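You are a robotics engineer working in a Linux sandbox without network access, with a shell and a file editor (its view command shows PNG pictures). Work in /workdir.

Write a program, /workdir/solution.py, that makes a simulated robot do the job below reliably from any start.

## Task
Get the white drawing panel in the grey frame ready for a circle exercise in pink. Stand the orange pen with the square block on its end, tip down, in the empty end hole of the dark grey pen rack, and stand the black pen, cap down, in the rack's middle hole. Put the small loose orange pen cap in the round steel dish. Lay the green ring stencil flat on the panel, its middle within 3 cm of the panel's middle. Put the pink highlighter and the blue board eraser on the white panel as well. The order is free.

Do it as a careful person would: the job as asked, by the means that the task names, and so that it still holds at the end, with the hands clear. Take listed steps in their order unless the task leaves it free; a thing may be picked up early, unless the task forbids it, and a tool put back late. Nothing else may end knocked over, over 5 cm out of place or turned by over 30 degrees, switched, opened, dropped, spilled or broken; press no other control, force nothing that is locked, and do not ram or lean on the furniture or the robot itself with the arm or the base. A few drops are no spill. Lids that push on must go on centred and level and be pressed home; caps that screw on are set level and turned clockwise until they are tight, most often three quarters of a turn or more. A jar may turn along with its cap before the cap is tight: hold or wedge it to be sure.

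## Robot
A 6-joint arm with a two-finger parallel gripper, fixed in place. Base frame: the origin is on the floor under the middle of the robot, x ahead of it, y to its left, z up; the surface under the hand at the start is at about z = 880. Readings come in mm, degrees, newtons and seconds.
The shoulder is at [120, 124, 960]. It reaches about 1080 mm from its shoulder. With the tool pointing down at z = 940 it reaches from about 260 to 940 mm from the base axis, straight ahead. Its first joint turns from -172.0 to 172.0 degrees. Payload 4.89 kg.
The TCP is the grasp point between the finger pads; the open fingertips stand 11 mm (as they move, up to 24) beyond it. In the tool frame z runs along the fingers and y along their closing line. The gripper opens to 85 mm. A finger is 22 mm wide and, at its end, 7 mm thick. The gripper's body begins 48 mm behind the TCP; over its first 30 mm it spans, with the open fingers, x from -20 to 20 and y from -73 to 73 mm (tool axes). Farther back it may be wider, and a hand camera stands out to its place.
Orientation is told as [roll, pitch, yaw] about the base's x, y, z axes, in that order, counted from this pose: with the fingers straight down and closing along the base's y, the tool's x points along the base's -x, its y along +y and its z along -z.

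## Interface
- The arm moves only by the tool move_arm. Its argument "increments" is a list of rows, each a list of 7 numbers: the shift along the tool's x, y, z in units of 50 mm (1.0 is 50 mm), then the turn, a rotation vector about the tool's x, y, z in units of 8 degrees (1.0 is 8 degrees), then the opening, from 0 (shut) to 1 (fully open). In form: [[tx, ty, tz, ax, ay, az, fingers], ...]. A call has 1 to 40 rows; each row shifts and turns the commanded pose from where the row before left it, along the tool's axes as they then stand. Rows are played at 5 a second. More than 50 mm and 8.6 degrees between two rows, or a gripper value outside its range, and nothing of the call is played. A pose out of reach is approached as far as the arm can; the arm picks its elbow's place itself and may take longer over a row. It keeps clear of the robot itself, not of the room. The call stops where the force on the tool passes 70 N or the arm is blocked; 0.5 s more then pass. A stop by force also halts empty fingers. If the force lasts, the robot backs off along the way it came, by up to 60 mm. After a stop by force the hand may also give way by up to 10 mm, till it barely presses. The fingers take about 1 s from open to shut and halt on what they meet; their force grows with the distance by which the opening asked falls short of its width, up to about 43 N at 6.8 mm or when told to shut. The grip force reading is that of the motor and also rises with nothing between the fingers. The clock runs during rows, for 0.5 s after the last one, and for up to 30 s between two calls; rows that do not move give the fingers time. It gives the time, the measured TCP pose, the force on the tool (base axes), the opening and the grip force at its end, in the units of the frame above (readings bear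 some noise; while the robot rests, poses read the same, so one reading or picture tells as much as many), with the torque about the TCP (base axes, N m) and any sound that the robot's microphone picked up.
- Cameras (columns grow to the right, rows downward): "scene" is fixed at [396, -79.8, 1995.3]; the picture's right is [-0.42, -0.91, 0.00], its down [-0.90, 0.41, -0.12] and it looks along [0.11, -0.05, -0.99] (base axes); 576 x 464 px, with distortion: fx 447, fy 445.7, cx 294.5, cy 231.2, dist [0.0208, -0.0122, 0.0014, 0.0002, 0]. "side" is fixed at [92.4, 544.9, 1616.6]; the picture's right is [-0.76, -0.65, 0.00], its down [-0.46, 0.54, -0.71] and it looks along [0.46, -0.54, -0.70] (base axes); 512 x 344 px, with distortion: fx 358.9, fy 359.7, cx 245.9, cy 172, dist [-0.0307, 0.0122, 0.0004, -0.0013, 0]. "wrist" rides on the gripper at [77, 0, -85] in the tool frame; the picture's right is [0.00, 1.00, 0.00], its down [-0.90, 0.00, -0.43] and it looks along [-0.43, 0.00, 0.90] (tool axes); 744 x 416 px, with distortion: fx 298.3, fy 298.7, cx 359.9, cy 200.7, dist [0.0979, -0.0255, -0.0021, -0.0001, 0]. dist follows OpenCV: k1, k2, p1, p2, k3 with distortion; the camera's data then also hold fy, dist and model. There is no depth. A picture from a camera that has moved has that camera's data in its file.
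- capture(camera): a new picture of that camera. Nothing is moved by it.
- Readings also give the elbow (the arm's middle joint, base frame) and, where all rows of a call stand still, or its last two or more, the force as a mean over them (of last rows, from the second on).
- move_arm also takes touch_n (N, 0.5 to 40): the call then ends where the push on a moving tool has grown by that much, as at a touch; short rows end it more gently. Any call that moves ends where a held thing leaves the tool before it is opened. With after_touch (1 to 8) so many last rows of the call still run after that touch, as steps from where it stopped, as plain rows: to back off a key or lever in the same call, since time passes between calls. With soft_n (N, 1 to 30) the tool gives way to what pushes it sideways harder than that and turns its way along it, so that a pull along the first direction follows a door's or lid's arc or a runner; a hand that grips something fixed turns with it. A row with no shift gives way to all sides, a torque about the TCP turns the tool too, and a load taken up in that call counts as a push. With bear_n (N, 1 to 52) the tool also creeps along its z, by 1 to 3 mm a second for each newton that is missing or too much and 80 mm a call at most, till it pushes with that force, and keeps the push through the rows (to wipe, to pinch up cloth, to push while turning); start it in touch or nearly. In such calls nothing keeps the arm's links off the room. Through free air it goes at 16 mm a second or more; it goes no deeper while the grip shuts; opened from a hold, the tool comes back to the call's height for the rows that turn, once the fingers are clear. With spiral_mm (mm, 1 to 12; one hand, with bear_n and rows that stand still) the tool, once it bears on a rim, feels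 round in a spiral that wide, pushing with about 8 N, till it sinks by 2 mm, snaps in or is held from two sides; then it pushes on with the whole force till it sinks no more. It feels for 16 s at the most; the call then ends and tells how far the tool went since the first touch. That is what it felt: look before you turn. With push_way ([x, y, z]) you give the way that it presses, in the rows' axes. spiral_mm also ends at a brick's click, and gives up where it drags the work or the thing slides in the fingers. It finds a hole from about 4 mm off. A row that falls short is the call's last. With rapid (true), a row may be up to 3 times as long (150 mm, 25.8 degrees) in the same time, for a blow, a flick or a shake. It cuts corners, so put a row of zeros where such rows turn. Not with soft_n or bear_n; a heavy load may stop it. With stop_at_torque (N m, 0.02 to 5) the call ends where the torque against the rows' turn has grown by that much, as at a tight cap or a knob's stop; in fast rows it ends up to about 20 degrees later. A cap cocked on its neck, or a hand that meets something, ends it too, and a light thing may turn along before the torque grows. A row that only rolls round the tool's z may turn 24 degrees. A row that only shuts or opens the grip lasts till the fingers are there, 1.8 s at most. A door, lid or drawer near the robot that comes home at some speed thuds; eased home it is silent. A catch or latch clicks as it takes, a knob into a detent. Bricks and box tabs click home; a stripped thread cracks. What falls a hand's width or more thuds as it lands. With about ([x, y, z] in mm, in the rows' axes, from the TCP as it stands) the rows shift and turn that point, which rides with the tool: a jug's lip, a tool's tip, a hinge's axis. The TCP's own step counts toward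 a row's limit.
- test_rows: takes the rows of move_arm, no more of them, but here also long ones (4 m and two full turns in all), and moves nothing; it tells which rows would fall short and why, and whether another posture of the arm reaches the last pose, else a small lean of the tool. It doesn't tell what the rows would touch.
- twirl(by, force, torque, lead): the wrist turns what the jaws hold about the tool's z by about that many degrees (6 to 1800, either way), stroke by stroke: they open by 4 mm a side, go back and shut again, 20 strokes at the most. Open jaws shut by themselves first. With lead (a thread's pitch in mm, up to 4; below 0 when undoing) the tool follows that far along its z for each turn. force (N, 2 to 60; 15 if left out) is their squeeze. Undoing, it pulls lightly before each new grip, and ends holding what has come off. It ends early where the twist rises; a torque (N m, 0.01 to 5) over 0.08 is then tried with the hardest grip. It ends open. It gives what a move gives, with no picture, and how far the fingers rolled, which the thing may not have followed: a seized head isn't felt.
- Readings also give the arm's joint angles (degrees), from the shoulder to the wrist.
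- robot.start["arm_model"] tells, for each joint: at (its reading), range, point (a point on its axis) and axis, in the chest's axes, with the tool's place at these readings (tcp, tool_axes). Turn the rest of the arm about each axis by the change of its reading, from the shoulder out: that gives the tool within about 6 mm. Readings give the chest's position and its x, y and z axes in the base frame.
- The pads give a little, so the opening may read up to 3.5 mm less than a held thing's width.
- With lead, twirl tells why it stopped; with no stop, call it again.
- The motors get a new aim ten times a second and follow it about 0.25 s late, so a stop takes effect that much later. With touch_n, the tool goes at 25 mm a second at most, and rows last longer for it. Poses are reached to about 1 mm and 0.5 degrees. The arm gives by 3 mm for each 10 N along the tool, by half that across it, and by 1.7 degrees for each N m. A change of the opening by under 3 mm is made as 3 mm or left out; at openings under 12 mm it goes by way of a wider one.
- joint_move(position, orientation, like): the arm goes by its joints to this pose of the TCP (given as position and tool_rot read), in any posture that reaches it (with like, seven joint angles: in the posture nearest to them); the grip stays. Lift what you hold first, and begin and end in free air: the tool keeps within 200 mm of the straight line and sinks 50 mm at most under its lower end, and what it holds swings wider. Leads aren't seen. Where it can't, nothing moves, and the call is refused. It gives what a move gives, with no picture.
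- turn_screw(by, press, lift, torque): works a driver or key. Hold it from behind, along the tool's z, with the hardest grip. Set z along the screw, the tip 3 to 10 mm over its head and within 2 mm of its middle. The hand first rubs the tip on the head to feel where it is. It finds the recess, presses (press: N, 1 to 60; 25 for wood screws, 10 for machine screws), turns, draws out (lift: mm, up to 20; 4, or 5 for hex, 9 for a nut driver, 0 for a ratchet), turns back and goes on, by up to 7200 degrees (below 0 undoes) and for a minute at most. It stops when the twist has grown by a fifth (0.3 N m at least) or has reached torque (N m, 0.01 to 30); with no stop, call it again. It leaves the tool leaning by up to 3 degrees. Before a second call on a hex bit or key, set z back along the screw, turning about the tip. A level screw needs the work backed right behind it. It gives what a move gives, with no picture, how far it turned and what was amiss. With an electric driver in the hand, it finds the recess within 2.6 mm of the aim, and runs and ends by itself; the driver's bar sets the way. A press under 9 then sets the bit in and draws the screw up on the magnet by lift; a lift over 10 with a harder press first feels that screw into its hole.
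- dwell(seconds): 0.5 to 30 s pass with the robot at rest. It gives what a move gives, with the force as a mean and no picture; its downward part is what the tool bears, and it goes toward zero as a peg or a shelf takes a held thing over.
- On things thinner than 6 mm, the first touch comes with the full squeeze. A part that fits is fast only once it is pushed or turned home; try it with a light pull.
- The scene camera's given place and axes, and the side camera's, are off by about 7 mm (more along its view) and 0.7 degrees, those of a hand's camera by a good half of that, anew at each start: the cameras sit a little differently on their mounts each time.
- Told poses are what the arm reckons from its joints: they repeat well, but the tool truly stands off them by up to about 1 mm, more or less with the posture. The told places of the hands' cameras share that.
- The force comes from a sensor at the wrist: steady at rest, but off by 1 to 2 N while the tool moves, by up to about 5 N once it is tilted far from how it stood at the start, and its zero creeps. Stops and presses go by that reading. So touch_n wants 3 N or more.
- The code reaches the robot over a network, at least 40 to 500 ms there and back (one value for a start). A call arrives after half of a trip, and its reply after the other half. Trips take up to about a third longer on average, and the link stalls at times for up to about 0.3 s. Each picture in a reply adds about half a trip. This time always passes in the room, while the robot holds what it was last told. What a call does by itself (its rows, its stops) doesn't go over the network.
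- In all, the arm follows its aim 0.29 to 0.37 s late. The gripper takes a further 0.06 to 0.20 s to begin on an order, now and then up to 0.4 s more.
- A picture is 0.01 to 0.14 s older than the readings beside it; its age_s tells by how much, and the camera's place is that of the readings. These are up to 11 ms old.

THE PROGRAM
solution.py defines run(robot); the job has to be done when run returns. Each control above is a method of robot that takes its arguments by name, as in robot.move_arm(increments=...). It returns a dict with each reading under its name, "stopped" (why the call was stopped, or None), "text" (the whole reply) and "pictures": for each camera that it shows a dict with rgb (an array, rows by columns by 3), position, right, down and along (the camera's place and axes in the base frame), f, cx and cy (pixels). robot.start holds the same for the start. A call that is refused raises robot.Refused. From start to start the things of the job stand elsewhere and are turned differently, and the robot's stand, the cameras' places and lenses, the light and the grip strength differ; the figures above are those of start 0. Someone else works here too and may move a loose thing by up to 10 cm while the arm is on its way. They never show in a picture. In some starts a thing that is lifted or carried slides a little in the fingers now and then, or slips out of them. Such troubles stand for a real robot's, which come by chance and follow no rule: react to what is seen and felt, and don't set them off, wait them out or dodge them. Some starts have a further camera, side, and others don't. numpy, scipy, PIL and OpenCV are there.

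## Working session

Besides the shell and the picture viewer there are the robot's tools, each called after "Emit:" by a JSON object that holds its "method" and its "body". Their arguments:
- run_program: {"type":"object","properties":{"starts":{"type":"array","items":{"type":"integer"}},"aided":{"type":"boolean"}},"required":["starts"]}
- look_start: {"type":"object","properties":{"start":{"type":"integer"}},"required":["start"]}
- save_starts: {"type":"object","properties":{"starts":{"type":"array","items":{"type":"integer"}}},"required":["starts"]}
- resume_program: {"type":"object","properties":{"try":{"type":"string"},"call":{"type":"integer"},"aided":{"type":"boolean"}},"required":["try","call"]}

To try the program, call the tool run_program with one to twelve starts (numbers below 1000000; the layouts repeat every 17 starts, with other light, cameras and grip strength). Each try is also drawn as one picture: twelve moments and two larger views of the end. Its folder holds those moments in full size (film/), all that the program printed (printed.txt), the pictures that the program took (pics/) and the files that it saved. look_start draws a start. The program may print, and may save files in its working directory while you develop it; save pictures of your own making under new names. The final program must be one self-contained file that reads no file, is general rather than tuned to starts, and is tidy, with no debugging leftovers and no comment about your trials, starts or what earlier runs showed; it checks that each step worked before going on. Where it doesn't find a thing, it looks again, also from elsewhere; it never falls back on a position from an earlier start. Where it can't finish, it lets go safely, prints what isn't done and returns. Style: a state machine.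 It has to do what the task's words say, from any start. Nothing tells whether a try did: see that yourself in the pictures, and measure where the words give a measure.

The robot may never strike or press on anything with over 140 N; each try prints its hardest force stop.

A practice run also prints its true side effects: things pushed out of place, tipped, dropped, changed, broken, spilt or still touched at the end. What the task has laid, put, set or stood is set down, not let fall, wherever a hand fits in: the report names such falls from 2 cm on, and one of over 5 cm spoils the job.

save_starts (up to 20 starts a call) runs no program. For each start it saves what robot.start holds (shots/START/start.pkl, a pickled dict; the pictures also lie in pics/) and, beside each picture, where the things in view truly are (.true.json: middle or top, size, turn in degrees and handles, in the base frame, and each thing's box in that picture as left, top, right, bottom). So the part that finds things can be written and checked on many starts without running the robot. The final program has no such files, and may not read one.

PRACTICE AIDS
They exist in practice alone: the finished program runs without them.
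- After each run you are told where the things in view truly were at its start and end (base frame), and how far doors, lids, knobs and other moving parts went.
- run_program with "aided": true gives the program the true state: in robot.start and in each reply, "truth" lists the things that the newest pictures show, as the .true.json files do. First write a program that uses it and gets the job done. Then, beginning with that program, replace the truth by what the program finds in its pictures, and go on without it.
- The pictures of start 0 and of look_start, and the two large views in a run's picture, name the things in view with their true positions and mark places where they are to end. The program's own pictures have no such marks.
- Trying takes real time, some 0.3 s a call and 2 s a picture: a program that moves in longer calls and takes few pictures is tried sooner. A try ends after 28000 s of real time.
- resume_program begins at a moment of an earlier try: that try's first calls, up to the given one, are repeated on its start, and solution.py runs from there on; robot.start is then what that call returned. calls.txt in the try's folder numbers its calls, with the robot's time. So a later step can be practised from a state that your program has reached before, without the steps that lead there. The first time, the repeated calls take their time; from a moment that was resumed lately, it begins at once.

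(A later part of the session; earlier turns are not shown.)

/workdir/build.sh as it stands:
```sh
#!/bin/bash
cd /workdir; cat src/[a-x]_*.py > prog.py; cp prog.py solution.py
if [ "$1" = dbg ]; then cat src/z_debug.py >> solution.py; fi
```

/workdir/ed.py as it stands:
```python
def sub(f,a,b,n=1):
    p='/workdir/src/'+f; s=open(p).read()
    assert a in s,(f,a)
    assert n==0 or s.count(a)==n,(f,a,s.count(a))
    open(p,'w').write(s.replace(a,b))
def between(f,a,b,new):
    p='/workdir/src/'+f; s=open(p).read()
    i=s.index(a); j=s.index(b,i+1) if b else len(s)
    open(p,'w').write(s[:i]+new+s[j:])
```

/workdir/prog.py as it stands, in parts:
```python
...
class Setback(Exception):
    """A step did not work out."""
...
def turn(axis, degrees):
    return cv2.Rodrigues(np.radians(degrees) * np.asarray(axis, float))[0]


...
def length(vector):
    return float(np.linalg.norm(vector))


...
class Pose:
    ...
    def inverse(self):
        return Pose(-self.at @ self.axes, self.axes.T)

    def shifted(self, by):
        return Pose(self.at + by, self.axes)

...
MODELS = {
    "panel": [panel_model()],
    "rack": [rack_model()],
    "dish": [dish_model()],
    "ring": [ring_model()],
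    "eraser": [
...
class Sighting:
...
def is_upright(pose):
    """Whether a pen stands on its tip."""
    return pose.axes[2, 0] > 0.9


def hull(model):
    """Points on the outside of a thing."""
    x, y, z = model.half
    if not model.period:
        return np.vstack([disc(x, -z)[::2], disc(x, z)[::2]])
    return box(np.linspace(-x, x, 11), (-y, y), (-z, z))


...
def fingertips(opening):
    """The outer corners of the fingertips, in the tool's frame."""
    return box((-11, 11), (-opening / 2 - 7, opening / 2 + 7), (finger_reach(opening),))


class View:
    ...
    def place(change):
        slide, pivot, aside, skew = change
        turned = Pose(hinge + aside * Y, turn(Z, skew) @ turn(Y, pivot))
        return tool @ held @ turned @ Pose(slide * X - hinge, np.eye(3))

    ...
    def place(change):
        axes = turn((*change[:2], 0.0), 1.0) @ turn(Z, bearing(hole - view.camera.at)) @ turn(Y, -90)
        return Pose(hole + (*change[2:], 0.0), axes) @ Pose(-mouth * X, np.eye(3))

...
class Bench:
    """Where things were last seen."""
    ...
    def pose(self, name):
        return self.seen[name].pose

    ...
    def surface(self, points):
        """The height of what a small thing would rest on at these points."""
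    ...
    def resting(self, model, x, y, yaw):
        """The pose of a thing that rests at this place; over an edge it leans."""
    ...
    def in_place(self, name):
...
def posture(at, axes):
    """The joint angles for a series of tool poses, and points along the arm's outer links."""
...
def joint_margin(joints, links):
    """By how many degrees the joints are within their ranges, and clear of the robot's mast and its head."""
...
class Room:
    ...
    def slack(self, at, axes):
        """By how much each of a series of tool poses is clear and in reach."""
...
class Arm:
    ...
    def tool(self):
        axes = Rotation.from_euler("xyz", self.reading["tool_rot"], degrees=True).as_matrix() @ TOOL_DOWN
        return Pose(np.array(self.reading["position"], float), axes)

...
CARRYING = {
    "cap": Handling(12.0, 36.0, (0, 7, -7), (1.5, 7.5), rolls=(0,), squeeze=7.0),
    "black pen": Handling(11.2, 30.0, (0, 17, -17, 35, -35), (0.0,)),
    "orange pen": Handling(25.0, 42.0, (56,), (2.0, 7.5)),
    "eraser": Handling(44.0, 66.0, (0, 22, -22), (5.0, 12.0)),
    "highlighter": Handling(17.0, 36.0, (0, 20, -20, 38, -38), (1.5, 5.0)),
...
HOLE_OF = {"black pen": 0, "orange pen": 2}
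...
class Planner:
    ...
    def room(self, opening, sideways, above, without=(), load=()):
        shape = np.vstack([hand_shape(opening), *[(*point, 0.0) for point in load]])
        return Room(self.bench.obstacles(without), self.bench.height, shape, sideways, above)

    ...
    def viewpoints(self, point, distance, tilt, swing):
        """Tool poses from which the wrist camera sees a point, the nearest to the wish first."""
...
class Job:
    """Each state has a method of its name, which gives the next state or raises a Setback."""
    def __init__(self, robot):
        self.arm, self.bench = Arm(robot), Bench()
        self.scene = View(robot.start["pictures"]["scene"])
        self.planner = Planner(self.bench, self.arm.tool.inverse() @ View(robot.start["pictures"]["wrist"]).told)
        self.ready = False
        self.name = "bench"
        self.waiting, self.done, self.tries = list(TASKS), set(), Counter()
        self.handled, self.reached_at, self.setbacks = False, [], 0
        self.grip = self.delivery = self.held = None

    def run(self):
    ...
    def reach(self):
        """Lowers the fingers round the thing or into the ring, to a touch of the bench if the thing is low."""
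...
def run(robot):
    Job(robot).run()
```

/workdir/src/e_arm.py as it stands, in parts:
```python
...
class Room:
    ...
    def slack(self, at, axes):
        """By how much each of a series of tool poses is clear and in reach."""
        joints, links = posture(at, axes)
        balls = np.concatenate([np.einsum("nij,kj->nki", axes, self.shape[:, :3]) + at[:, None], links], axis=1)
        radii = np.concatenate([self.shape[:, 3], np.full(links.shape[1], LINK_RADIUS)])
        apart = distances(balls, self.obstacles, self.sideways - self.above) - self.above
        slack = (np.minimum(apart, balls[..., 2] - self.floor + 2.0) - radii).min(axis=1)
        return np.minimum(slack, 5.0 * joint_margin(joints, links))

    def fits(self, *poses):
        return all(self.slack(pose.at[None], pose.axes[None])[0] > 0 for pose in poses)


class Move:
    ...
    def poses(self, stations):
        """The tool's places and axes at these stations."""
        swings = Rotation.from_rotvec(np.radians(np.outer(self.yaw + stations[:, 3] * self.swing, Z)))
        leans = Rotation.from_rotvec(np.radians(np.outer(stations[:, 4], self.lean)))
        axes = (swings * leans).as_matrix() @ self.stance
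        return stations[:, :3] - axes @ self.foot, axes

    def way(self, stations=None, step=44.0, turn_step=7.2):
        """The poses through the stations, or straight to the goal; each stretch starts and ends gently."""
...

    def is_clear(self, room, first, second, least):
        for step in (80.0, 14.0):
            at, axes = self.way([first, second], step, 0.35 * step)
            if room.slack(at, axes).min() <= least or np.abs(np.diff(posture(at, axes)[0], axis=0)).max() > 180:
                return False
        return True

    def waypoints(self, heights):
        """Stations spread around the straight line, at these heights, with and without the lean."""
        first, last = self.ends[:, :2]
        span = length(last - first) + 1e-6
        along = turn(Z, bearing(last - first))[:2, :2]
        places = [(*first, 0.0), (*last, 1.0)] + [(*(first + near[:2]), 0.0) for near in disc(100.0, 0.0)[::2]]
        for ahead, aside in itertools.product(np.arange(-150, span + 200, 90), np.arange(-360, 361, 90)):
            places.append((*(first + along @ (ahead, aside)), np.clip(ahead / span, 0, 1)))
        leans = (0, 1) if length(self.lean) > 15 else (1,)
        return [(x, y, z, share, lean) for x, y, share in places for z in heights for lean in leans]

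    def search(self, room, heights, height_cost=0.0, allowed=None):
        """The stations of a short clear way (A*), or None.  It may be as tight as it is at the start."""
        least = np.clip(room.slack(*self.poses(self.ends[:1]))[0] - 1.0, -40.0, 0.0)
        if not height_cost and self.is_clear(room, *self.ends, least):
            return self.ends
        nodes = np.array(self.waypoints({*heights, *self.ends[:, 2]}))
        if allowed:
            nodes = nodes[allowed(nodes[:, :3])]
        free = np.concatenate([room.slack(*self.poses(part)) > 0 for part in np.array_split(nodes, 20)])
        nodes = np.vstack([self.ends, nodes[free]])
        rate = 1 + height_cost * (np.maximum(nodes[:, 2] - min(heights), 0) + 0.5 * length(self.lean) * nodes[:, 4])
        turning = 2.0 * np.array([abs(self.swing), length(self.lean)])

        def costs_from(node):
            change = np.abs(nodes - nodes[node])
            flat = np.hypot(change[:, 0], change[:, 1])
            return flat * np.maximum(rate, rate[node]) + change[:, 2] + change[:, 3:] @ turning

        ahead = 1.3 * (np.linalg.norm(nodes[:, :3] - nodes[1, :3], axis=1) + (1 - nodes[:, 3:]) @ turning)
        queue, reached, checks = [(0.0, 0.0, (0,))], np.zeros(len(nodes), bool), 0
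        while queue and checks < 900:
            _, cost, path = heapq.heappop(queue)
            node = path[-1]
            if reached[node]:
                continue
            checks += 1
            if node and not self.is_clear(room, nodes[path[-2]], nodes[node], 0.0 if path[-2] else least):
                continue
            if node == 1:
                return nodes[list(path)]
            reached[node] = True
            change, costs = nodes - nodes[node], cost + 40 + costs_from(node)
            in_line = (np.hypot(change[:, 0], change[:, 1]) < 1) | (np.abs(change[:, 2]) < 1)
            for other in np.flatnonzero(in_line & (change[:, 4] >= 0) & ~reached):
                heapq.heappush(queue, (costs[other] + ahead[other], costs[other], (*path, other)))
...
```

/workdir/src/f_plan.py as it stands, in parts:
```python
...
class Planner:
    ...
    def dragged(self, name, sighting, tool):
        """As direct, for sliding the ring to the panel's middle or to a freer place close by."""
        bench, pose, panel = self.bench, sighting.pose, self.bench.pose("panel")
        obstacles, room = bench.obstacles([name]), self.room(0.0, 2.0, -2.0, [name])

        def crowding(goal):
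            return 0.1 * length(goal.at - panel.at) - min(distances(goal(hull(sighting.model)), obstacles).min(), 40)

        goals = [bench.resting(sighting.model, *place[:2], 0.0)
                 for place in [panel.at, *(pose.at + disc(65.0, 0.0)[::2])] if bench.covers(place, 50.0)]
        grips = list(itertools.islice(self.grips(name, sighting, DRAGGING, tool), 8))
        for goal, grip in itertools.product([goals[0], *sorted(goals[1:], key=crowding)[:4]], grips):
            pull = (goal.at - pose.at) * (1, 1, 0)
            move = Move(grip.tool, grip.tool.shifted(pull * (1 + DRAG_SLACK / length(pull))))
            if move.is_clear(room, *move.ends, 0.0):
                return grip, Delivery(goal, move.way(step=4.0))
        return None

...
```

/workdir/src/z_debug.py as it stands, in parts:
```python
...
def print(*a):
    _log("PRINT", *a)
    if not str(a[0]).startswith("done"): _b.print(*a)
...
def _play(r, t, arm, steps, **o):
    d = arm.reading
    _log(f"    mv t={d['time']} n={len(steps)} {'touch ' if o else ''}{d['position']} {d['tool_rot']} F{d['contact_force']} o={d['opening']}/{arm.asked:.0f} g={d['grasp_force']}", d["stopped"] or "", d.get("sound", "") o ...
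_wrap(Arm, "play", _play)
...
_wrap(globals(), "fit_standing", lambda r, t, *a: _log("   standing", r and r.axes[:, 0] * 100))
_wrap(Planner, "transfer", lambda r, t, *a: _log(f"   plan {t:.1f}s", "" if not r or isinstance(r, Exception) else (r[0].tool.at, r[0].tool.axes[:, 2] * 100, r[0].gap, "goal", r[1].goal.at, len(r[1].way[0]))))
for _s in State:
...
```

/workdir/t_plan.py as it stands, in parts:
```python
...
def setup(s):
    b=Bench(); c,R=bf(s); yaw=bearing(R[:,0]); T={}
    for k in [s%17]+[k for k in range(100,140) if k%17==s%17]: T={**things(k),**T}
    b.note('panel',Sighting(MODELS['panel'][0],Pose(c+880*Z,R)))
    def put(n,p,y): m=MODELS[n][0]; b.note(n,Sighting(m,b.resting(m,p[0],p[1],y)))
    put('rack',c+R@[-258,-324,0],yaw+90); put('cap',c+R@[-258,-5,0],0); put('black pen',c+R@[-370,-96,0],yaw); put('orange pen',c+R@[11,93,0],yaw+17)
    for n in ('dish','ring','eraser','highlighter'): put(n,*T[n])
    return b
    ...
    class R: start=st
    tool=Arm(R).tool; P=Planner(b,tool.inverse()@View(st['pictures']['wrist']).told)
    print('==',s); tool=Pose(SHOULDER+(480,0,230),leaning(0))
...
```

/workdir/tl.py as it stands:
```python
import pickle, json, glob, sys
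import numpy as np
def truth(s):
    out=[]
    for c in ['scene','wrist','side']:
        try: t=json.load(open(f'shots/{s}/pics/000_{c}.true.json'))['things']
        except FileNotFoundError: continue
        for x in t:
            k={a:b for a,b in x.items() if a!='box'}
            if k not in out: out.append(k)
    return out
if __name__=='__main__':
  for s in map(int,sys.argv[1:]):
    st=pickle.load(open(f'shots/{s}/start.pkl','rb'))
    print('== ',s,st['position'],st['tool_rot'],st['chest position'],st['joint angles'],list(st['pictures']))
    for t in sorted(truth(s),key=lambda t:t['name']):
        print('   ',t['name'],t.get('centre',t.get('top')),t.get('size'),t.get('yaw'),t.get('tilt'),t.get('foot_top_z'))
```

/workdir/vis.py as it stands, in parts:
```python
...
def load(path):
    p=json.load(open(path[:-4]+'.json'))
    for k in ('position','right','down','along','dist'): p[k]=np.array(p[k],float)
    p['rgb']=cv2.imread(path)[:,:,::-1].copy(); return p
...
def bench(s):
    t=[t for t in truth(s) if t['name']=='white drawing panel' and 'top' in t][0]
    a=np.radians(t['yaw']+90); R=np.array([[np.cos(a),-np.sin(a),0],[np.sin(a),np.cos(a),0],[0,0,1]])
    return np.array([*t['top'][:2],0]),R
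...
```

Emit:
{"method": "run_program", "body": {"starts": [12,11,7,135,3], "aided": true}}

```text
start 12: the program crashed; ended at 78 s after 20 calls; force stops 0; side effects: none; picture: runs/022_start12/film.png
truly, at the start (base frame, mm): pen middle [809.0, 117.0, 894.0], turned 107.0 degrees; pen rack first hole top [540.0, -216.0, 886.0], turned -90.0 degrees; worn pen middle [432.0, -72.0, 886.0], turned -90.0 degrees; pen cap middle [540.0, 19.0, 893.0], turned -90.0 degrees; steel parts dish middle [412.0, 252.0, 901.0], turned -122.0 degrees; circle stencil middle [443.0, -485.0, 881.0], turned 44.0 degrees; white drawing panel top [798.0, 24.0, 885.0], turned -90.0 degrees; highlighter middle [703.0, -372.0, 888.0], turned 14.0 degrees; board eraser middle [883.0, -311.0, 894.0], turned 65.0 degrees; pen middle [540.0, -258.0, 961.0], turned -86.0 degrees; pen middle [540.0, -342.0, 961.0], turned -88.0 degrees; pen middle [540.0, -384.0, 961.0], turned -93.0 degrees; pen rack middle [540.0, -300.0, 914.0], turned -90.0 degrees; pen cap middle [369.0, -73.0, 885.0], turned -90.0 degrees; main switch middle [356.0, -270.0, 785.0], turned to 90.0 degrees (shut 0.0, open 90.0)
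truly, at the end (base frame, mm): pen middle [809.0, 117.0, 894.0], turned 107.0 degrees; pen rack first hole top [540.0, -216.0, 886.0], turned -90.0 degrees; worn pen middle [432.0, -72.0, 886.0], turned -90.0 degrees; pen cap middle [540.0, 19.0, 893.0], turned -90.0 degrees; steel parts dish middle [412.0, 252.0, 901.0], turned -122.0 degrees; circle stencil middle [443.0, -485.0, 881.0], turned 44.0 degrees; white drawing panel top [798.0, 24.0, 885.0], turned -90.0 degrees; highlighter middle [703.0, -372.0, 888.0], turned 14.0 degrees; board eraser middle [883.0, -311.0, 894.0], turned 65.0 degrees; pen cap middle [369.0, -73.0, 885.0], turned -90.0 degrees; wavy front clamp lever middle [690.0, 215.0, 894.0], turned to -0.0 degrees (shut 0.0, open 90.0); wavy contour stand middle [719.0, 246.0, 1019.0], turned -135.0 degrees
truly, parts that move: main switch turns from 0 (shut) to 90 (open) degrees: 90 at the start, 90 to 90 on the way, 90 at the end; wavy front clamp lever turns from 0 (shut) to 90 (open) degrees: -0 at the start, -0 to -0 on the way, -0 at the end; wavy rear clamp lever turns from 0 (shut) to 90 (open) degrees: -0 at the start, -0 to -0 on the way, -0 at the end; spiral front clamp lever turns from 0 (shut) to 90 (open) degrees: -0 at the start, -0 to -0 on the way, -0 at the end
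Traceback (most recent call last):
  File "solution.py", line 1657, in run
    job = Job(robot); job.run()
                      ~~~~~~~^^
  File "solution.py", line 1266, in run
    state = getattr(self, state.name.lower())()
  File "solution.py", line 1630, in new
    _T["job"] = job; _log(n.upper(), job.name); return old(job)
                                                       ~~~^^^^^
  File "solution.py", line 1335, in approach
    plan = self.planner.transfer(self.name, self.arm.tool, stubborn=misses % 4 == 3)
  File "solution.py", line 1598, in new
    after(r, _time.process_time() - t, *a, **k); return r
    ~~~~~^^^^^^^^^^^^^^^^^^^^^^^^^^^^^^^^^^^^^^
TypeError: <lambda>() got an unexpected keyword argument 'stubborn'

start 11: the program crashed; ended at 71 s after 20 calls; force stops 0; side effects: none; picture: runs/022_start11/film.png
truly, at the start (base frame, mm): pen middle [809.0, 217.0, 894.0], turned 107.0 degrees; pen rack first hole top [540.0, -116.0, 886.0], turned -90.0 degrees; worn pen middle [432.0, 28.0, 886.0], turned -90.0 degrees; pen rack third hole top [540.0, -200.0, 886.0], turned -90.0 degrees; pen cap middle [540.0, 119.0, 893.0], turned -90.0 degrees; steel parts dish middle [500.0, 366.0, 901.0], turned -57.0 degrees; circle stencil middle [477.0, -601.0, 881.0], turned -70.0 degrees; white drawing panel top [798.0, 124.0, 885.0], turned -90.0 degrees; highlighter middle [700.0, -247.0, 888.0], turned -149.0 degrees; board eraser middle [917.0, -334.0, 894.0], turned 107.0 degrees; pen cap middle [369.0, 27.0, 885.0], turned -90.0 degrees; wavy front clamp lever middle [691.0, 315.0, 894.0], turned to -0.0 degrees (shut 0.0, open 90.0); wavy contour stand middle [719.0, 346.0, 1019.0], turned -135.0 degrees; pen middle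 [540.0, -158.0, 961.0], turned -86.0 degrees
truly, at the end (base frame, mm): pen middle [809.0, 217.0, 894.0], turned 107.0 degrees; pen rack first hole top [540.0, -116.0, 886.0], turned -90.0 degrees; worn pen middle [432.0, 28.0, 886.0], turned -90.0 degrees; pen rack third hole top [540.0, -200.0, 886.0], turned -90.0 degrees; pen cap middle [540.0, 119.0, 893.0], turned -90.0 degrees; steel parts dish middle [500.0, 366.0, 901.0], turned -57.0 degrees; circle stencil middle [477.0, -601.0, 881.0], turned -70.0 degrees; white drawing panel top [798.0, 124.0, 885.0], turned -90.0 degrees; highlighter middle [700.0, -247.0, 888.0], turned -149.0 degrees; board eraser middle [917.0, -334.0, 894.0], turned 107.0 degrees; pen cap middle [369.0, 27.0, 885.0], turned -90.0 degrees; wavy front clamp lever middle [691.0, 315.0, 894.0], turned to -0.0 degrees (shut 0.0, open 90.0); wavy contour stand middle [719.0, 346.0, 1019.0], turned -135.0 degrees; wavy rear clamp lever middle [741.0, 365.0, 894.0], turned to -0.0 degrees (shut 0.0, open 90.0); spiral front clamp lever middle [791.0, 365.0, 894.0], turned to -0.0 degrees (shut 0.0, open 90.0); spiral contour stand middle [819.0, 396.0, 1029.0], turned -135.0 degrees
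truly, parts that move: wavy front clamp lever turns from 0 (shut) to 90 (open) degrees: -0 at the start, -0 to -0 on the way, -0 at the end; wavy rear clamp lever turns from 0 (shut) to 90 (open) degrees: -0 at the start, -0 to -0 on the way, -0 at the end; spiral front clamp lever turns from 0 (shut) to 90 (open) degrees: -0 at the start, -0 to -0 on the way, -0 at the end
Traceback (most recent call last):
  File "solution.py", line 1657, in run
    job = Job(robot); job.run()
                      ~~~~~~~^^
  File "solution.py", line 1266, in run
    state = getattr(self, state.name.lower())()
  File "solution.py", line 1630, in new
    _T["job"] = job; _log(n.upper(), job.name); return old(job)
                                                       ~~~^^^^^
  File "solution.py", line 1335, in approach
    plan = self.planner.transfer(self.name, self.arm.tool, stubborn=misses % 4 == 3)
  File "solution.py", line 1598, in new
    after(r, _time.process_time() - t, *a, **k); return r
    ~~~~~^^^^^^^^^^^^^^^^^^^^^^^^^^^^^^^^^^^^^^
TypeError: <lambda>() got an unexpected keyword argument 'stubborn'

start 7: the program crashed; ended at 90 s after 23 calls; force stops 0; side effects: none; picture: runs/022_start7/film.png
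truly, at the start (base frame, mm): pen middle [655.0, -419.0, 894.0], turned 62.0 degrees; pen rack first hole top [229.0, -464.0, 886.0], turned -135.0 degrees; worn pen middle [254.0, -285.0, 886.0], turned -135.0 degrees; pen rack third hole top [170.0, -523.0, 886.0], turned -135.0 degrees; pen cap middle [396.0, -297.0, 893.0], turned -135.0 degrees; steel parts dish middle [358.0, -167.0, 901.0], turned -118.0 degrees; circle stencil middle [28.0, -608.0, 881.0], turned -136.0 degrees; white drawing panel top [581.0, -476.0, 885.0], turned -135.0 degrees; highlighter middle [304.0, -790.0, 888.0], turned -155.0 degrees; board eraser middle [273.0, -607.0, 894.0], turned 23.0 degrees; pen middle [199.0, -494.0, 961.0], turned -131.0 degrees; pen middle [140.0, -553.0, 961.0], turned -133.0 degrees; pen rack middle [170.0, -523.0, 914.0], turned -135.0 degrees; pen middle [110.0, -583.0, 961.0], turned -138.0 degrees; pen cap middle [210.0, -242.0, 885.0], turned -135.0 degrees; white drawing panel middle [577.0, -481.0, 884.0], turned -135.0 degrees
truly, at the end (base frame, mm): pen middle [655.0, -419.0, 894.0], turned 62.0 degrees; pen rack first hole top [229.0, -464.0, 886.0], turned -135.0 degrees; worn pen middle [254.0, -285.0, 886.0], turned -135.0 degrees; pen rack third hole top [170.0, -523.0, 886.0], turned -135.0 degrees; pen cap middle [396.0, -297.0, 893.0], turned -135.0 degrees; steel parts dish middle [358.0, -167.0, 901.0], turned -118.0 degrees; circle stencil middle [28.0, -608.0, 881.0], turned -136.0 degrees; white drawing panel top [581.0, -476.0, 885.0], turned -135.0 degrees; highlighter middle [304.0, -790.0, 888.0], turned -155.0 degrees; board eraser middle [273.0, -607.0, 894.0], turned 23.0 degrees; pen cap middle [210.0, -242.0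, 885.0], turned -135.0 degrees; pen middle [199.0, -494.0, 961.0], turned -131.0 degrees; wavy front clamp lever middle [641.0, -265.0, 894.0], turned to -0.0 degrees (shut 0.0, open 90.0); wavy contour stand middle [682.0, -263.0, 1019.0], turned -180.0 degrees; pen rack middle [170.0, -523.0, 914.0], turned -135.0 degrees
truly, parts that move: wavy front clamp lever turns from 0 (shut) to 90 (open) degrees: -0 at the start, -0 to -0 on the way, -0 at the end; wavy rear clamp lever turns from 0 (shut) to 90 (open) degrees: -0 at the start, -0 to -0 on the way, -0 at the end; main switch turns from 0 (shut) to 90 (open) degrees: 90 at the start, 90 to 90 on the way, 90 at the end; spiral front clamp lever turns from 0 (shut) to 90 (open) degrees: -0 at the start, -0 to -0 on the way, -0 at the end
Traceback (most recent call last):
  File "solution.py", line 1657, in run
    job = Job(robot); job.run()
                      ~~~~~~~^^
  File "solution.py", line 1266, in run
    state = getattr(self, state.name.lower())()
  File "solution.py", line 1630, in new
    _T["job"] = job; _log(n.upper(), job.name); return old(job)
                                                       ~~~^^^^^
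  File "solution.py", line 1335, in approach
    plan = self.planner.transfer(self.name, self.arm.tool, stubborn=misses % 4 == 3)
  File "solution.py", line 1598, in new
    after(r, _time.process_time() - t, *a, **k); return r
    ~~~~~^^^^^^^^^^^^^^^^^^^^^^^^^^^^^^^^^^^^^^
TypeError: <lambda>() got an unexpected keyword argument 'stubborn'

start 135: the program crashed; ended at 73 s after 20 calls; force stops 0; side effects: none; picture: runs/022_start135/film.png
truly, at the start (base frame, mm): pen middle [759.0, 167.0, 894.0], turned 107.0 degrees; pen rack first hole top [490.0, -166.0, 886.0], turned -90.0 degrees; worn pen middle [382.0, -22.0, 886.0], turned -90.0 degrees; pen rack third hole top [490.0, -250.0, 886.0], turned -90.0 degrees; pen cap middle [490.0, 69.0, 893.0], turned -90.0 degrees; steel parts dish middle [371.0, 341.0, 901.0], turned 166.0 degrees; circle stencil middle [394.0, -523.0, 881.0], turned -57.0 degrees; white drawing panel top [748.0, 74.0, 885.0], turned -90.0 degrees; highlighter middle [763.0, -132.0, 888.0], turned -180.0 degrees; board eraser middle [857.0, -372.0, 894.0], turned 100.0 degrees; white drawing panel middle [748.0, 68.0, 884.0], turned -90.0 degrees; drawing frame middle [750.0, 75.0, 883.0], turned -90.0 degrees; pen middle [490.0, -208.0, 961.0], turned -86.0 degrees; wavy front clamp lever middle [640.0, 265.0, 894.0], turned to -0.0 degrees (shut 0.0, open 90.0); wavy contour stand middle [669.0, 296.0, 1019.0], turned -135.0 degrees; pen rack middle [490.0, -250.0, 914.0], turned -90.0 degrees
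truly, at the end (base frame, mm): pen middle [759.0, 167.0, 894.0], turned 107.0 degrees; pen rack first hole top [490.0, -166.0, 886.0], turned -90.0 degrees; worn pen middle [382.0, -22.0, 886.0], turned -90.0 degrees; pen rack third hole top [490.0, -250.0, 886.0], turned -90.0 degrees; pen cap middle [490.0, 69.0, 893.0], turned -90.0 degrees; steel parts dish middle [371.0, 341.0, 901.0], turned 166.0 degrees; circle stencil middle [394.0, -523.0, 881.0], turned -57.0 degrees; white drawing panel top [748.0, 74.0, 885.0], turned -90.0 degrees; highlighter middle [763.0, -132.0, 888.0], turned -180.0 degrees; board eraser middle [857.0, -372.0, 894.0], turned 100.0 degrees; pen cap middle [319.0, -23.0, 885.0], turned -90.0 degrees; wavy front clamp lever middle [640.0, 265.0, 894.0], turned to -0.0 degrees (shut 0.0, open 90.0); wavy contour stand middle [669.0, 296.0, 1019.0], turned -135.0 degrees; wavy rear clamp lever middle [690.0, 315.0, 894.0], turned to -0.0 degrees (shut 0.0, open 90.0)
truly, parts that move: wavy front clamp lever turns from 0 (shut) to 90 (open) degrees: -0 at the start, -0 to -0 on the way, -0 at the end; wavy rear clamp lever turns from 0 (shut) to 90 (open) degrees: -0 at the start, -0 to -0 on the way, -0 at the end; main switch turns from 0 (shut) to 90 (open) degrees: 90 at the start, 90 to 90 on the way, 90 at the end; spiral front clamp lever turns from 0 (shut) to 90 (open) degrees: -0 at the start, -0 to -0 on the way, -0 at the end
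Traceback (most recent call last):
  File "solution.py", line 1657, in run
    job = Job(robot); job.run()
                      ~~~~~~~^^
  File "solution.py", line 1266, in run
    state = getattr(self, state.name.lower())()
  File "solution.py", line 1630, in new
    _T["job"] = job; _log(n.upper(), job.name); return old(job)
                                                       ~~~^^^^^
  File "solution.py", line 1335, in approach
    plan = self.planner.transfer(self.name, self.arm.tool, stubborn=misses % 4 == 3)
  File "solution.py", line 1598, in new
    after(r, _time.process_time() - t, *a, **k); return r
    ~~~~~^^^^^^^^^^^^^^^^^^^^^^^^^^^^^^^^^^^^^^
TypeError: <lambda>() got an unexpected keyword argument 'stubborn'

start 3: the program crashed; ended at 72 s after 20 calls; force stops 0; side effects: none; picture: runs/022_start3/film.png
truly, at the start (base frame, mm): pen middle [759.0, 167.0, 894.0], turned 107.0 degrees; pen rack first hole top [490.0, -166.0, 886.0], turned -90.0 degrees; worn pen middle [382.0, -22.0, 886.0], turned -90.0 degrees; pen cap middle [490.0, 69.0, 893.0], turned -90.0 degrees; steel parts dish middle [465.0, 423.0, 901.0], turned -31.0 degrees; circle stencil middle [395.0, -512.0, 881.0], turned -57.0 degrees; white drawing panel top [748.0, 74.0, 885.0], turned -90.0 degrees; highlighter middle [660.0, -239.0, 888.0], turned 177.0 degrees; board eraser middle [822.0, -196.0, 894.0], turned -47.0 degrees; wavy contour stand middle [669.0, 296.0, 1019.0], turned -135.0 degrees; wavy front clamp lever middle [640.0, 265.0, 894.0], turned to -0.0 degrees (shut 0.0, open 90.0); white drawing panel middle [748.0, 68.0, 884.0], turned -90.0 degrees; pen middle [490.0, -208.0, 961.0], turned -86.0 degrees; drawing frame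 middle [750.0, 75.0, 883.0], turned -90.0 degrees; pen cap middle [319.0, -23.0, 885.0], turned -90.0 degrees; wavy rear clamp lever middle [690.0, 315.0, 894.0], turned to -0.0 degrees (shut 0.0, open 90.0)
truly, at the end (base frame, mm): pen middle [759.0, 167.0, 894.0], turned 107.0 degrees; worn pen middle [382.0, -22.0, 886.0], turned -90.0 degrees; pen cap middle [490.0, 69.0, 893.0], turned -90.0 degrees; steel parts dish middle [465.0, 423.0, 901.0], turned -31.0 degrees; circle stencil middle [395.0, -512.0, 881.0], turned -57.0 degrees; white drawing panel top [748.0, 74.0, 885.0], turned -90.0 degrees; highlighter middle [660.0, -239.0, 888.0], turned 177.0 degrees; board eraser middle [822.0, -196.0, 894.0], turned -47.0 degrees; wavy contour stand middle [669.0, 296.0, 1019.0], turned -135.0 degrees; wavy front clamp lever middle [640.0, 265.0, 894.0], turned to -0.0 degrees (shut 0.0, open 90.0); wavy rear clamp lever middle [690.0, 315.0, 894.0], turned to -0.0 degrees (shut 0.0, open 90.0); spiral contour stand middle [769.0, 346.0, 1029.0], turned -135.0 degrees; spiral front clamp lever middle [740.0, 315.0, 894.0], turned to -0.0 degrees (shut 0.0, open 90.0); pen cap middle [319.0, -23.0, 885.0], turned -90.0 degrees
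truly, parts that move: wavy front clamp lever turns from 0 (shut) to 90 (open) degrees: -0 at the start, -0 to -0 on the way, -0 at the end; wavy rear clamp lever turns from 0 (shut) to 90 (open) degrees: -0 at the start, -0 to -0 on the way, -0 at the end; main switch turns from 0 (shut) to 90 (open) degrees: 90 at the start, 90 to 90 on the way, 90 at the end; light knob turns from 0 (shut) to 90 (open) degrees: 90 at the start, 90 to 90 on the way, 90 at the end; spiral front clamp lever turns from 0 (shut) to 90 (open) degrees: -0 at the start, -0 to -0 on the way, -0 at the end; reset button slides from 0 (shut) to 4 (open) mm: -0 at the start, -0 to -0 on the way, -0 at the end
Traceback (most recent call last):
  File "solution.py", line 1657, in run
    job = Job(robot); job.run()
                      ~~~~~~~^^
  File "solution.py", line 1266, in run
    state = getattr(self, state.name.lower())()
  File "solution.py", line 1630, in new
    _T["job"] = job; _log(n.upper(), job.name); return old(job)
                                                       ~~~^^^^^
  File "solution.py", line 1335, in approach
    plan = self.planner.transfer(self.name, self.arm.tool, stubborn=misses % 4 == 3)
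  File "solution.py", line 1598, in new
    after(r, _time.process_time() - t, *a, **k); return r
    ~~~~~^^^^^^^^^^^^^^^^^^^^^^^^^^^^^^^^^^^^^^
TypeError: <lambda>() got an unexpected keyword argument 'stubborn'
```

```bash
cd /workdir && export OMP_NUM_THREADS=1 OPENBLAS_NUM_THREADS=1 && sed -i 's/_wrap(Planner, "transfer", lambda r, t, \*a:/_wrap(Planner, "transfer", lambda r, t, *a, **k:/' src/z_debug.py && cat > mock.py <<'E'
"""Control-flow fuzz: python mock.py module seed count rate"""
import sys,importlib,pickle,traceback,io,contextlib,copy,time,numpy as np
import t_plan
P=importlib.import_module(sys.argv[1]); from scipy.spatial.transform import Rotation
seed,count,rate=int(sys.argv[2]),int(sys.argv[3]),float(sys.argv[4])
Pose=P.Pose
class Refused(Exception): pass
class Robot:
    Refused=Refused
    def __init__(s,n,rng):
        s.start=pickle.load(open(f'shots/{n}/start.pkl','rb')); s.rng=rng; s.t=0; s.calls=0
        b=t_plan.setup(n); s.b=P.Bench(); s.b.seen={k:P.Sighting(P.MODELS[k][0],Pose(v.pose.at,v.pose.axes),0.9) for k,v in b.seen.items()}
        s.tool=Pose(np.array(s.start['position']),Rotation.from_euler('xyz',s.start['tool_rot'],degrees=True).as_matrix()@P.TOOL_DOWN); s.o=85.; s.held=None
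    def bad(s,k=1): return s.rng.random()<rate*k
    def reply(s,stopped=None):
        s.calls+=1; assert s.calls<4000
        return dict(position=list(s.tool.at),tool_rot=list(Rotation.from_matrix(s.tool.axes@P.TOOL_DOWN).as_euler('xyz',degrees=True)),opening=s.o,stopped=stopped,time=s.t,contact_force=[0,0,0],grasp_force=0,pictures=s.start['pictures'])
    def capture(s,camera): return s.reply()
    def drop(s):
        n,h=s.held; p=s.tool@h; s.held=None; m=s.b.seen[n].model
        hole=n in P.HOLE_OF and P.is_upright(p) and p.at[2]<975 and P.length((p.at-s.b.hole(P.HOLE_OF[n]))[:2])<8
        s.b.seen[n].pose=p if hole else s.b.resting(m,*p.at[:2],p.yaw)
    def move_arm(s,increments,touch_n=None,bear_n=None):
        assert 1<=len(increments)<=40
        if s.bad(0.1): raise Refused('no')
        for r in increments:
            assert P.length(r[:3])<=1.0001 and P.length(r[3:6])<=1.07 and 0<=r[6]<=1,r
            s.t+=0.2; old=s.tool; s.tool=s.tool@Pose(50*np.array(r[:3]),P.turn(r[3:6],8.)); want=85*r[6]
            if bear_n: s.b.seen['ring'].pose=s.b.resting(P.MODELS['ring'][0],*s.tool.at[:2],0)
            if s.held:
                s.b.seen[s.held[0]].pose=s.tool@s.held[1]
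                if want>s.o+1: s.drop()
                elif s.bad(0.2): s.drop(); s.o=want; return s.reply('the held thing left the tool')
            if not s.held:
                for n in P.TASKS:
                    w=P.CARRYING[n].width; q=s.tool.inverse()@s.b.pose(n)
                    if want<w<s.o and abs(q.at[1])<6 and P.length(q.at)<75 and abs(q.at[2])<70 and not s.bad(2): s.held=n,q; want=w; break
                s.o=want
            if s.bad(0.02): return s.reply('force')
            if touch_n:
                pts=s.tool(P.fingertips(s.o)); d=(pts[:,2]-s.b.surface(pts)).min()
                if s.held: pts=s.b.pose(s.held[0])(P.hull(s.b.seen[s.held[0]].model)); d=min(d,(pts[:,2]-s.b.surface(pts)).min()+(0 if not P.is_upright(s.b.pose(s.held[0])) else -6))
                if d<0 or s.bad(0.1): s.tool=s.tool.shifted(-min(d,0)*P.Z); return s.reply('changed by as much as was asked')
        return s.reply()
R=None
def search(b,view,name,middle,radius):
    t=R.b.seen[name]
    if R.bad() or P.length((t.pose.at-middle)[:2])>radius or P.is_upright(t.pose): return []
    return [copy.copy(t)]
def maybe(v):
    if R.bad(): raise P.Setback('mock')
    return v
P.Bench.search=search; P.Bench.refresh=lambda *a:None; P.Bench.orient_rack=lambda *a:None
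P.calibrate_mount=lambda *a: None if R.bad() else (Pose(np.zeros(3),np.eye(3)),880.)
P.fit_held=lambda view,model,tool,held: maybe(R.held[1] if R.held else held)
P.fit_hole=lambda view,hole: maybe(hole)
def standing(view,model,hole):
    p=[t.pose for t in R.b.seen.values() if t.model is model][0]
    return p if P.is_upright(p) and not R.bad() else None
P.fit_standing=standing
P.fit_outline=lambda view,model,place,*a: P.Sighting(model,place(np.zeros(2)),float(bool(R.held)))
for i in range(count):
    rng=np.random.default_rng([seed,i]); n=int(rng.integers(17)); R=Robot(n,rng); out=io.StringIO(); t0=time.time()
    try:
        with contextlib.redirect_stdout(out): P.run(R)
    except Exception: print(out.getvalue()[-600:]); traceback.print_exc()
    L=out.getvalue().splitlines()
    print(i,n,'calls',R.calls,'setbacks',sum('done' not in l for l in L),'unplaced',[k for k in P.TASKS if not R.b.in_place(k)],'said',sum('NOT' in l for l in L),'held' if R.held else '',f'o={R.o:.0f} z={R.tool.at[2]:.0f} {time.time()-t0:.0f}s',flush=True)
    if len(sys.argv)>5 and int(sys.argv[5])==i: print(out.getvalue())
E
./build.sh; (timeout 500 python mock.py prog 1 8 0.0 > o1.txt 2>&1 &  timeout 500 python mock.py prog 2 12 0.05 > o2.txt 2>&1; wait); cat o1.txt o2.txt
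```

```text
0 8 calls 162 setbacks 0 unplaced [] said 0  o=85 z=1190 23s
1 8 calls 162 setbacks 0 unplaced [] said 0  o=85 z=1190 27s
2 10 calls 161 setbacks 0 unplaced [] said 0  o=85 z=1190 24s
3 7 calls 162 setbacks 0 unplaced [] said 0  o=85 z=1190 24s
4 10 calls 161 setbacks 0 unplaced [] said 0  o=85 z=1190 23s
5 14 calls 171 setbacks 0 unplaced [] said 0  o=85 z=1190 24s
6 12 calls 159 setbacks 0 unplaced [] said 0  o=85 z=1190 24s
7 13 calls 162 setbacks 0 unplaced [] said 0  o=85 z=1190 24s
0 14 calls 195 setbacks 3 unplaced [] said 0  o=85 z=1190 29s
1 5 calls 225 setbacks 6 unplaced [] said 0  o=85 z=1190 39s
2 8 calls 292 setbacks 14 unplaced ['orange pen'] said 1  o=85 z=1190 76s
3 16 calls 460 setbacks 24 unplaced ['orange pen'] said 1  o=85 z=1190 103s
4 14 calls 143 setbacks 96 unplaced ['black pen', 'orange pen', 'eraser', 'highlighter', 'ring'] said 6  o=85 z=1022 194s
```

```bash
cd /workdir && export OMP_NUM_THREADS=1 OPENBLAS_NUM_THREADS=1 && sed -i 's/^for i in range(count):/for i in (range(count) if len(sys.argv)<6 else [int(sys.argv[5])]):/' mock.py && (timeout 500 python mock.py prog 2 12 0.05 4 | uniq -c | head -30 > o1.txt 2>&1 &  (python mock.py prog 2 12 0.05 2;python mock.py prog 2 12 0.05 3) | uniq -c > o2.txt 2>&1; wait); cat o1.txt o2.txt
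```

```text
      1 4 14 calls 143 setbacks 96 unplaced ['black pen', 'orange pen', 'eraser', 'highlighter', 'ring'] said 6  o=85 z=1022 186s
      1 bench, calibrate: too few marks were seen on the bench
      1 cap, grasp: the held thing left the tool
      1 cap, approach: force
      1 cap, carry: the held thing left the tool
      1 black pen, insert: the held thing left the tool
      1 black pen: there is no clear way to move it now
      1 orange pen, grasp: the held thing left the tool
      1 orange pen, carry: the held thing left the tool
     13 orange pen, find: there is no clear way to look there
     16 eraser, find: there is no clear way to look there
     16 highlighter, find: there is no clear way to look there
     16 ring, find: there is no clear way to look there
     12 cap, find: there is no clear way to look there
     14 black pen, find: there is no clear way to look there
      1 black pen, finish: there is no clear way there
      1 NOT done: put the orange pen cap in the dish
      1 NOT done: stand the black pen in the rack's middle hole
      1 NOT done: stand the orange pen in the rack's end hole
      1 NOT done: put the eraser on the panel
      1 NOT done: put the highlighter on the panel
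      1 NOT done: lay the ring stencil in the middle of the panel
      1 
      1 2 8 calls 292 setbacks 14 unplaced ['orange pen'] said 1  o=85 z=1190 80s
      1 bench, calibrate: too few marks were seen on the bench
      1 bench, survey: no
      1 bench, survey: force
      1 cap, grasp: it is not in the fingers
      1 orange pen, grasp: it is not in the fingers
      1 orange pen, carry: the held thing left the tool
      1 orange pen, grasp: it is not in the fingers
      1 orange pen, insert: the held thing left the tool
      1 orange pen: there is no clear way to move it now
      1 eraser, grasp: it is not in the fingers
      1 ring, carry: the held thing left the tool
      1 ring, grasp: it is not in the fingers
      1 ring, release: no
      1 orange pen: there is no clear way to move it now
      1 done: put the orange pen cap in the dish
      1 done: stand the black pen in the rack's middle hole
      1 NOT done: stand the orange pen in the rack's end hole
      1 done: put the eraser on the panel
      1 done: put the highlighter on the panel
      1 done: lay the ring stencil in the middle of the panel
      1 
      1 3 16 calls 460 setbacks 24 unplaced ['orange pen'] said 1  o=85 z=1190 110s
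      1 cap, approach: force
      1 cap, carry: the dish is not where it was
      1 cap, carry: the held thing left the tool
      1 black pen, carry: the held thing left the tool
      1 black pen, release: no
      1 black pen, carry: the held thing left the tool
      1 orange pen, reach: the fingers met something on their way down
      1 orange pen, insert: force
      1 orange pen, grasp: it is not in the fingers
      1 orange pen, insert: the held thing left the tool
      4 orange pen, grasp: it is not in the fingers
      1 orange pen, recover: force
      1 orange pen, approach: it is not where it was
      4 orange pen, grasp: it is not in the fingers
      1 orange pen, reach: the fingers met something on their way down
      1 eraser, reach: no
      1 highlighter, reach: the fingers met something on their way down
      1 ring, approach: it is not where it was
      1 done: put the orange pen cap in the dish
      1 done: stand the black pen in the rack's middle hole
      1 NOT done: stand the orange pen in the rack's end hole
      1 done: put the eraser on the panel
      1 done: put the highlighter on the panel
      1 done: lay the ring stencil in the middle of the panel
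      1 
```

```bash
cd /workdir && export OMP_NUM_THREADS=1 OPENBLAS_NUM_THREADS=1 && cat > t_stuck.py <<'E'
import sys
sys.argv=['mock.py','prog','2','12','0.05','4']
import prog as P, numpy as np
np.set_printoptions(precision=1,suppress=True)
old=P.Job.look_at
def look_at(job,*a):
    try: return old(job,*a)
    except P.Setback as e:
        if 'clear way' not in str(e): raise
        t=job.arm.tool; room=job.planner.room(85,20,12); w=lambda *a:print(*a,file=sys.stderr)
        w('tool',t.at,t.axes[:,2],'panel frame',job.bench.pose('panel').inverse()(t.at),'joints',P.posture(t.at[None],t.axes[None])[0],P.joint_margin(*P.posture(t.at[None],t.axes[None])))
        for up in range(0,200,20): q=t.shifted(up*P.Z); w(up,room.slack(q.at[None],q.axes[None]),P.joint_margin(*P.posture(q.at[None],q.axes[None])))
        w([ (v.at,v.axes[:,2]) for v in P.itertools.islice(job.planner.viewpoints(a[0],320,0,0),2)])
        sys.exit()
P.Job.look_at=look_at
exec(open('mock.py').read())
E
python t_stuck.py
```

```text
tool [ 492. -532. 1022.] [-1.  0. -1.] panel frame [-124. -152.  142.] joints [[-58.  69.   0.  25. 101. -11.]] [-14.]
0 [-70.] [-14.]
20 [-70.] [-14.]
40 [-70.] [-14.]
60 [-70.] [-14.]
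80 [-70.] [-14.]
100 [-70.] [-14.]
120 [-70.] [-14.]
140 [-70.] [-14.]
160 [-70.] [-14.]
180 [-70.] [-14.]
[(array([ 340., -363., 1076.]), array([ 0., -0., -1.])), (array([ 308., -401., 1076.]), array([ 0., -0., -1.]))]
```

```bash
cd /workdir && export OMP_NUM_THREADS=1 OPENBLAS_NUM_THREADS=1 && python - <<'E'
from ed import *
f='e_arm.py'
sub(f,'"""By how much each of a series of tool poses is clear and in reach."""','"""For each of a series of tool poses: by how much it is clear, and by how much in reach."""')
sub(f,"return np.minimum(slack, 5.0 * joint_margin(joints, links))","return np.column_stack([slack, joint_margin(joints, links)])")
sub(f,"room.slack","room.slack",0)
sub(f,"pose.axes[None])[0] > 0 for","pose.axes[None]).min() > 0 for")
between(f,"    def is_clear(self","    def waypoints",'''    def is_clear(self, room, first, second):
        """Out of a tight place a way counts as clear as long as it gets no tighter."""
        for step in (80.0, 14.0):
            at, axes = self.way([first, second], step, 0.35 * step)
            slack = room.slack(at, axes)
            if np.any(slack < np.minimum(np.maximum.accumulate(slack) - 1.0, 0.0)):
                return False
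            if np.abs(np.diff(posture(at, axes)[0], axis=0)).max() > 180:
                return False
        return True

''')
sub(f,'''(A*), or None.  It may be as tight as it is at the start."""
        least = np.clip(room.slack(*self.poses(self.ends[:1]))[0] - 1.0, -40.0, 0.0)
''','''(A*), or None."""
''')
sub(f,"self.is_clear(room, *self.ends, least)","self.is_clear(room, *self.ends)")
sub(f,"room.slack(*self.poses(part)) > 0 for","room.slack(*self.poses(part)).min(axis=1) > 0 for")
sub(f,"nodes[node], 0.0 if path[-2] else least)","nodes[node])")
sub('f_plan.py',"move.is_clear(room, *move.ends, 0.0)","move.is_clear(room, *move.ends)")
E
./build.sh; (timeout 550 python mock.py prog 2 12 0.05 > o1.txt 2>&1 &  timeout 550 python t_plan.py $(seq 0 16) > o2.txt 2>&1; wait); cat o1.txt; grep -c rows o2.txt; grep -i "no \|None" o2.txt; awk '/rows/{print $(NF)}' o2.txt | sort -t= -k2 -n | tail -3; awk '/==/{s=$2} / h /{split($0,a," h "); split(a[2],b,"[/ ]"); if (b[1]>62) print s, $0}' o2.txt | cut -c1-150
```

```text
0 14 calls 253 setbacks 8 unplaced [] said 1  o=85 z=1190 39s
1 5 calls 225 setbacks 6 unplaced [] said 0  o=85 z=1190 39s
2 8 calls 292 setbacks 14 unplaced ['orange pen'] said 1  o=85 z=1190 80s
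3 16 calls 460 setbacks 24 unplaced ['orange pen'] said 1  o=85 z=1190 122s
4 14 calls 265 setbacks 10 unplaced ['black pen'] said 1  o=85 z=1190 74s
5 12 calls 334 setbacks 13 unplaced [] said 0  o=85 z=1190 55s
6 3 calls 330 setbacks 15 unplaced ['black pen'] said 1  o=85 z=1190 81s
7 11 calls 307 setbacks 12 unplaced [] said 0  o=85 z=1190 38s
119
t=3.7
t=3.9
t=4.3
0    orange pen   rows 7/12/34 lean [45.  0. 10.] gap 2.0 off 37 h 98/110 goal [-258. -240.   74.] yaw 0 t=2.3
1    orange pen   rows 7/13/34 lean [45. -0.  3.] gap 2.0 off 37 h 98/110 goal [-258. -240.   74.] yaw 0 t=2.3
2    orange pen   rows 7/13/33 lean [45.  0.  9.] gap 2.0 off 37 h 98/110 goal [-258. -240.   74.] yaw 0 t=2.1
3    black pen    rows 14/11/43 lean [45.  0. -0.] gap 0.0 off 12 h 67/110 goal [-258. -324.   78.] yaw 0 t=2.4
3    orange pen   rows 10/16/37 lean [45.  0. 11.] gap 2.0 off 37 h 98/110 goal [-258. -240.   74.] yaw 0 t=2.4
4    orange pen   rows 7/12/34 lean [45.  0. 10.] gap 2.0 off 37 h 98/110 goal [-258. -240.   74.] yaw 0 t=2.2
5    orange pen   rows 7/12/34 lean [45.  0. 10.] gap 2.0 off 37 h 98/110 goal [-258. -240.   74.] yaw 0 t=2.5
6    orange pen   rows 7/12/30 lean [ 45.  -0. -41.] gap 2.0 off 37 h 92/110 goal [-258. -240.   74.] yaw 0 t=2.3
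7    orange pen   rows 10/16/33 lean [ 45.   0. -55.] gap 2.0 off 37 h 98/110 goal [-258. -240.   74.] yaw -30 t=1.7
8    orange pen   rows 7/12/34 lean [45.  0. 10.] gap 2.0 off 37 h 98/110 goal [-258. -240.   74.] yaw 0 t=2.7
10    black pen    rows 10/11/43 lean [45.  0. -0.] gap 0.0 off 12 h 67/110 goal [-258. -324.   78.] yaw 0 t=2.1
10    orange pen   rows 10/16/37 lean [45.  0. 11.] gap 2.0 off 37 h 98/110 goal [-258. -240.   74.] yaw 0 t=2.5
11    orange pen   rows 7/12/34 lean [45.  0. 16.] gap 2.0 off 37 h 98/110 goal [-258. -240.   74.] yaw 0 t=2.4
12    orange pen   rows 7/12/34 lean [45. -0.  3.] gap 2.0 off 37 h 98/110 goal [-258. -240.   74.] yaw 0 t=2.5
13    orange pen   rows 7/12/33 lean [ 45.   0. -41.] gap 2.0 off 37 h 98/110 goal [-258. -240.   74.] yaw -15 t=2.3
14    orange pen   rows 7/12/28 lean [ 45.   0. -41.] gap 2.0 off 37 h 98/110 goal [-258. -240.   74.] yaw 0 t=2.5
15    black pen    rows 12/12/43 lean [45.  0. -0.] gap 0.0 off 12 h 67/110 goal [-258. -324.   78.] yaw 0 t=2.4
15    orange pen   rows 11/16/36 lean [45.  0.  4.] gap 2.0 off 37 h 98/110 goal [-258. -240.   74.] yaw 0 t=2.4
16    black pen    rows 11/11/43 lean [45.  0. -0.] gap 0.0 off 12 h 67/110 goal [-258. -324.   78.] yaw 0 t=2.5
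16    orange pen   rows 10/16/37 lean [45.  0. 11.] gap 2.0 off 37 h 98/110 goal [-258. -240.   74.] yaw 0 t=2.4
```

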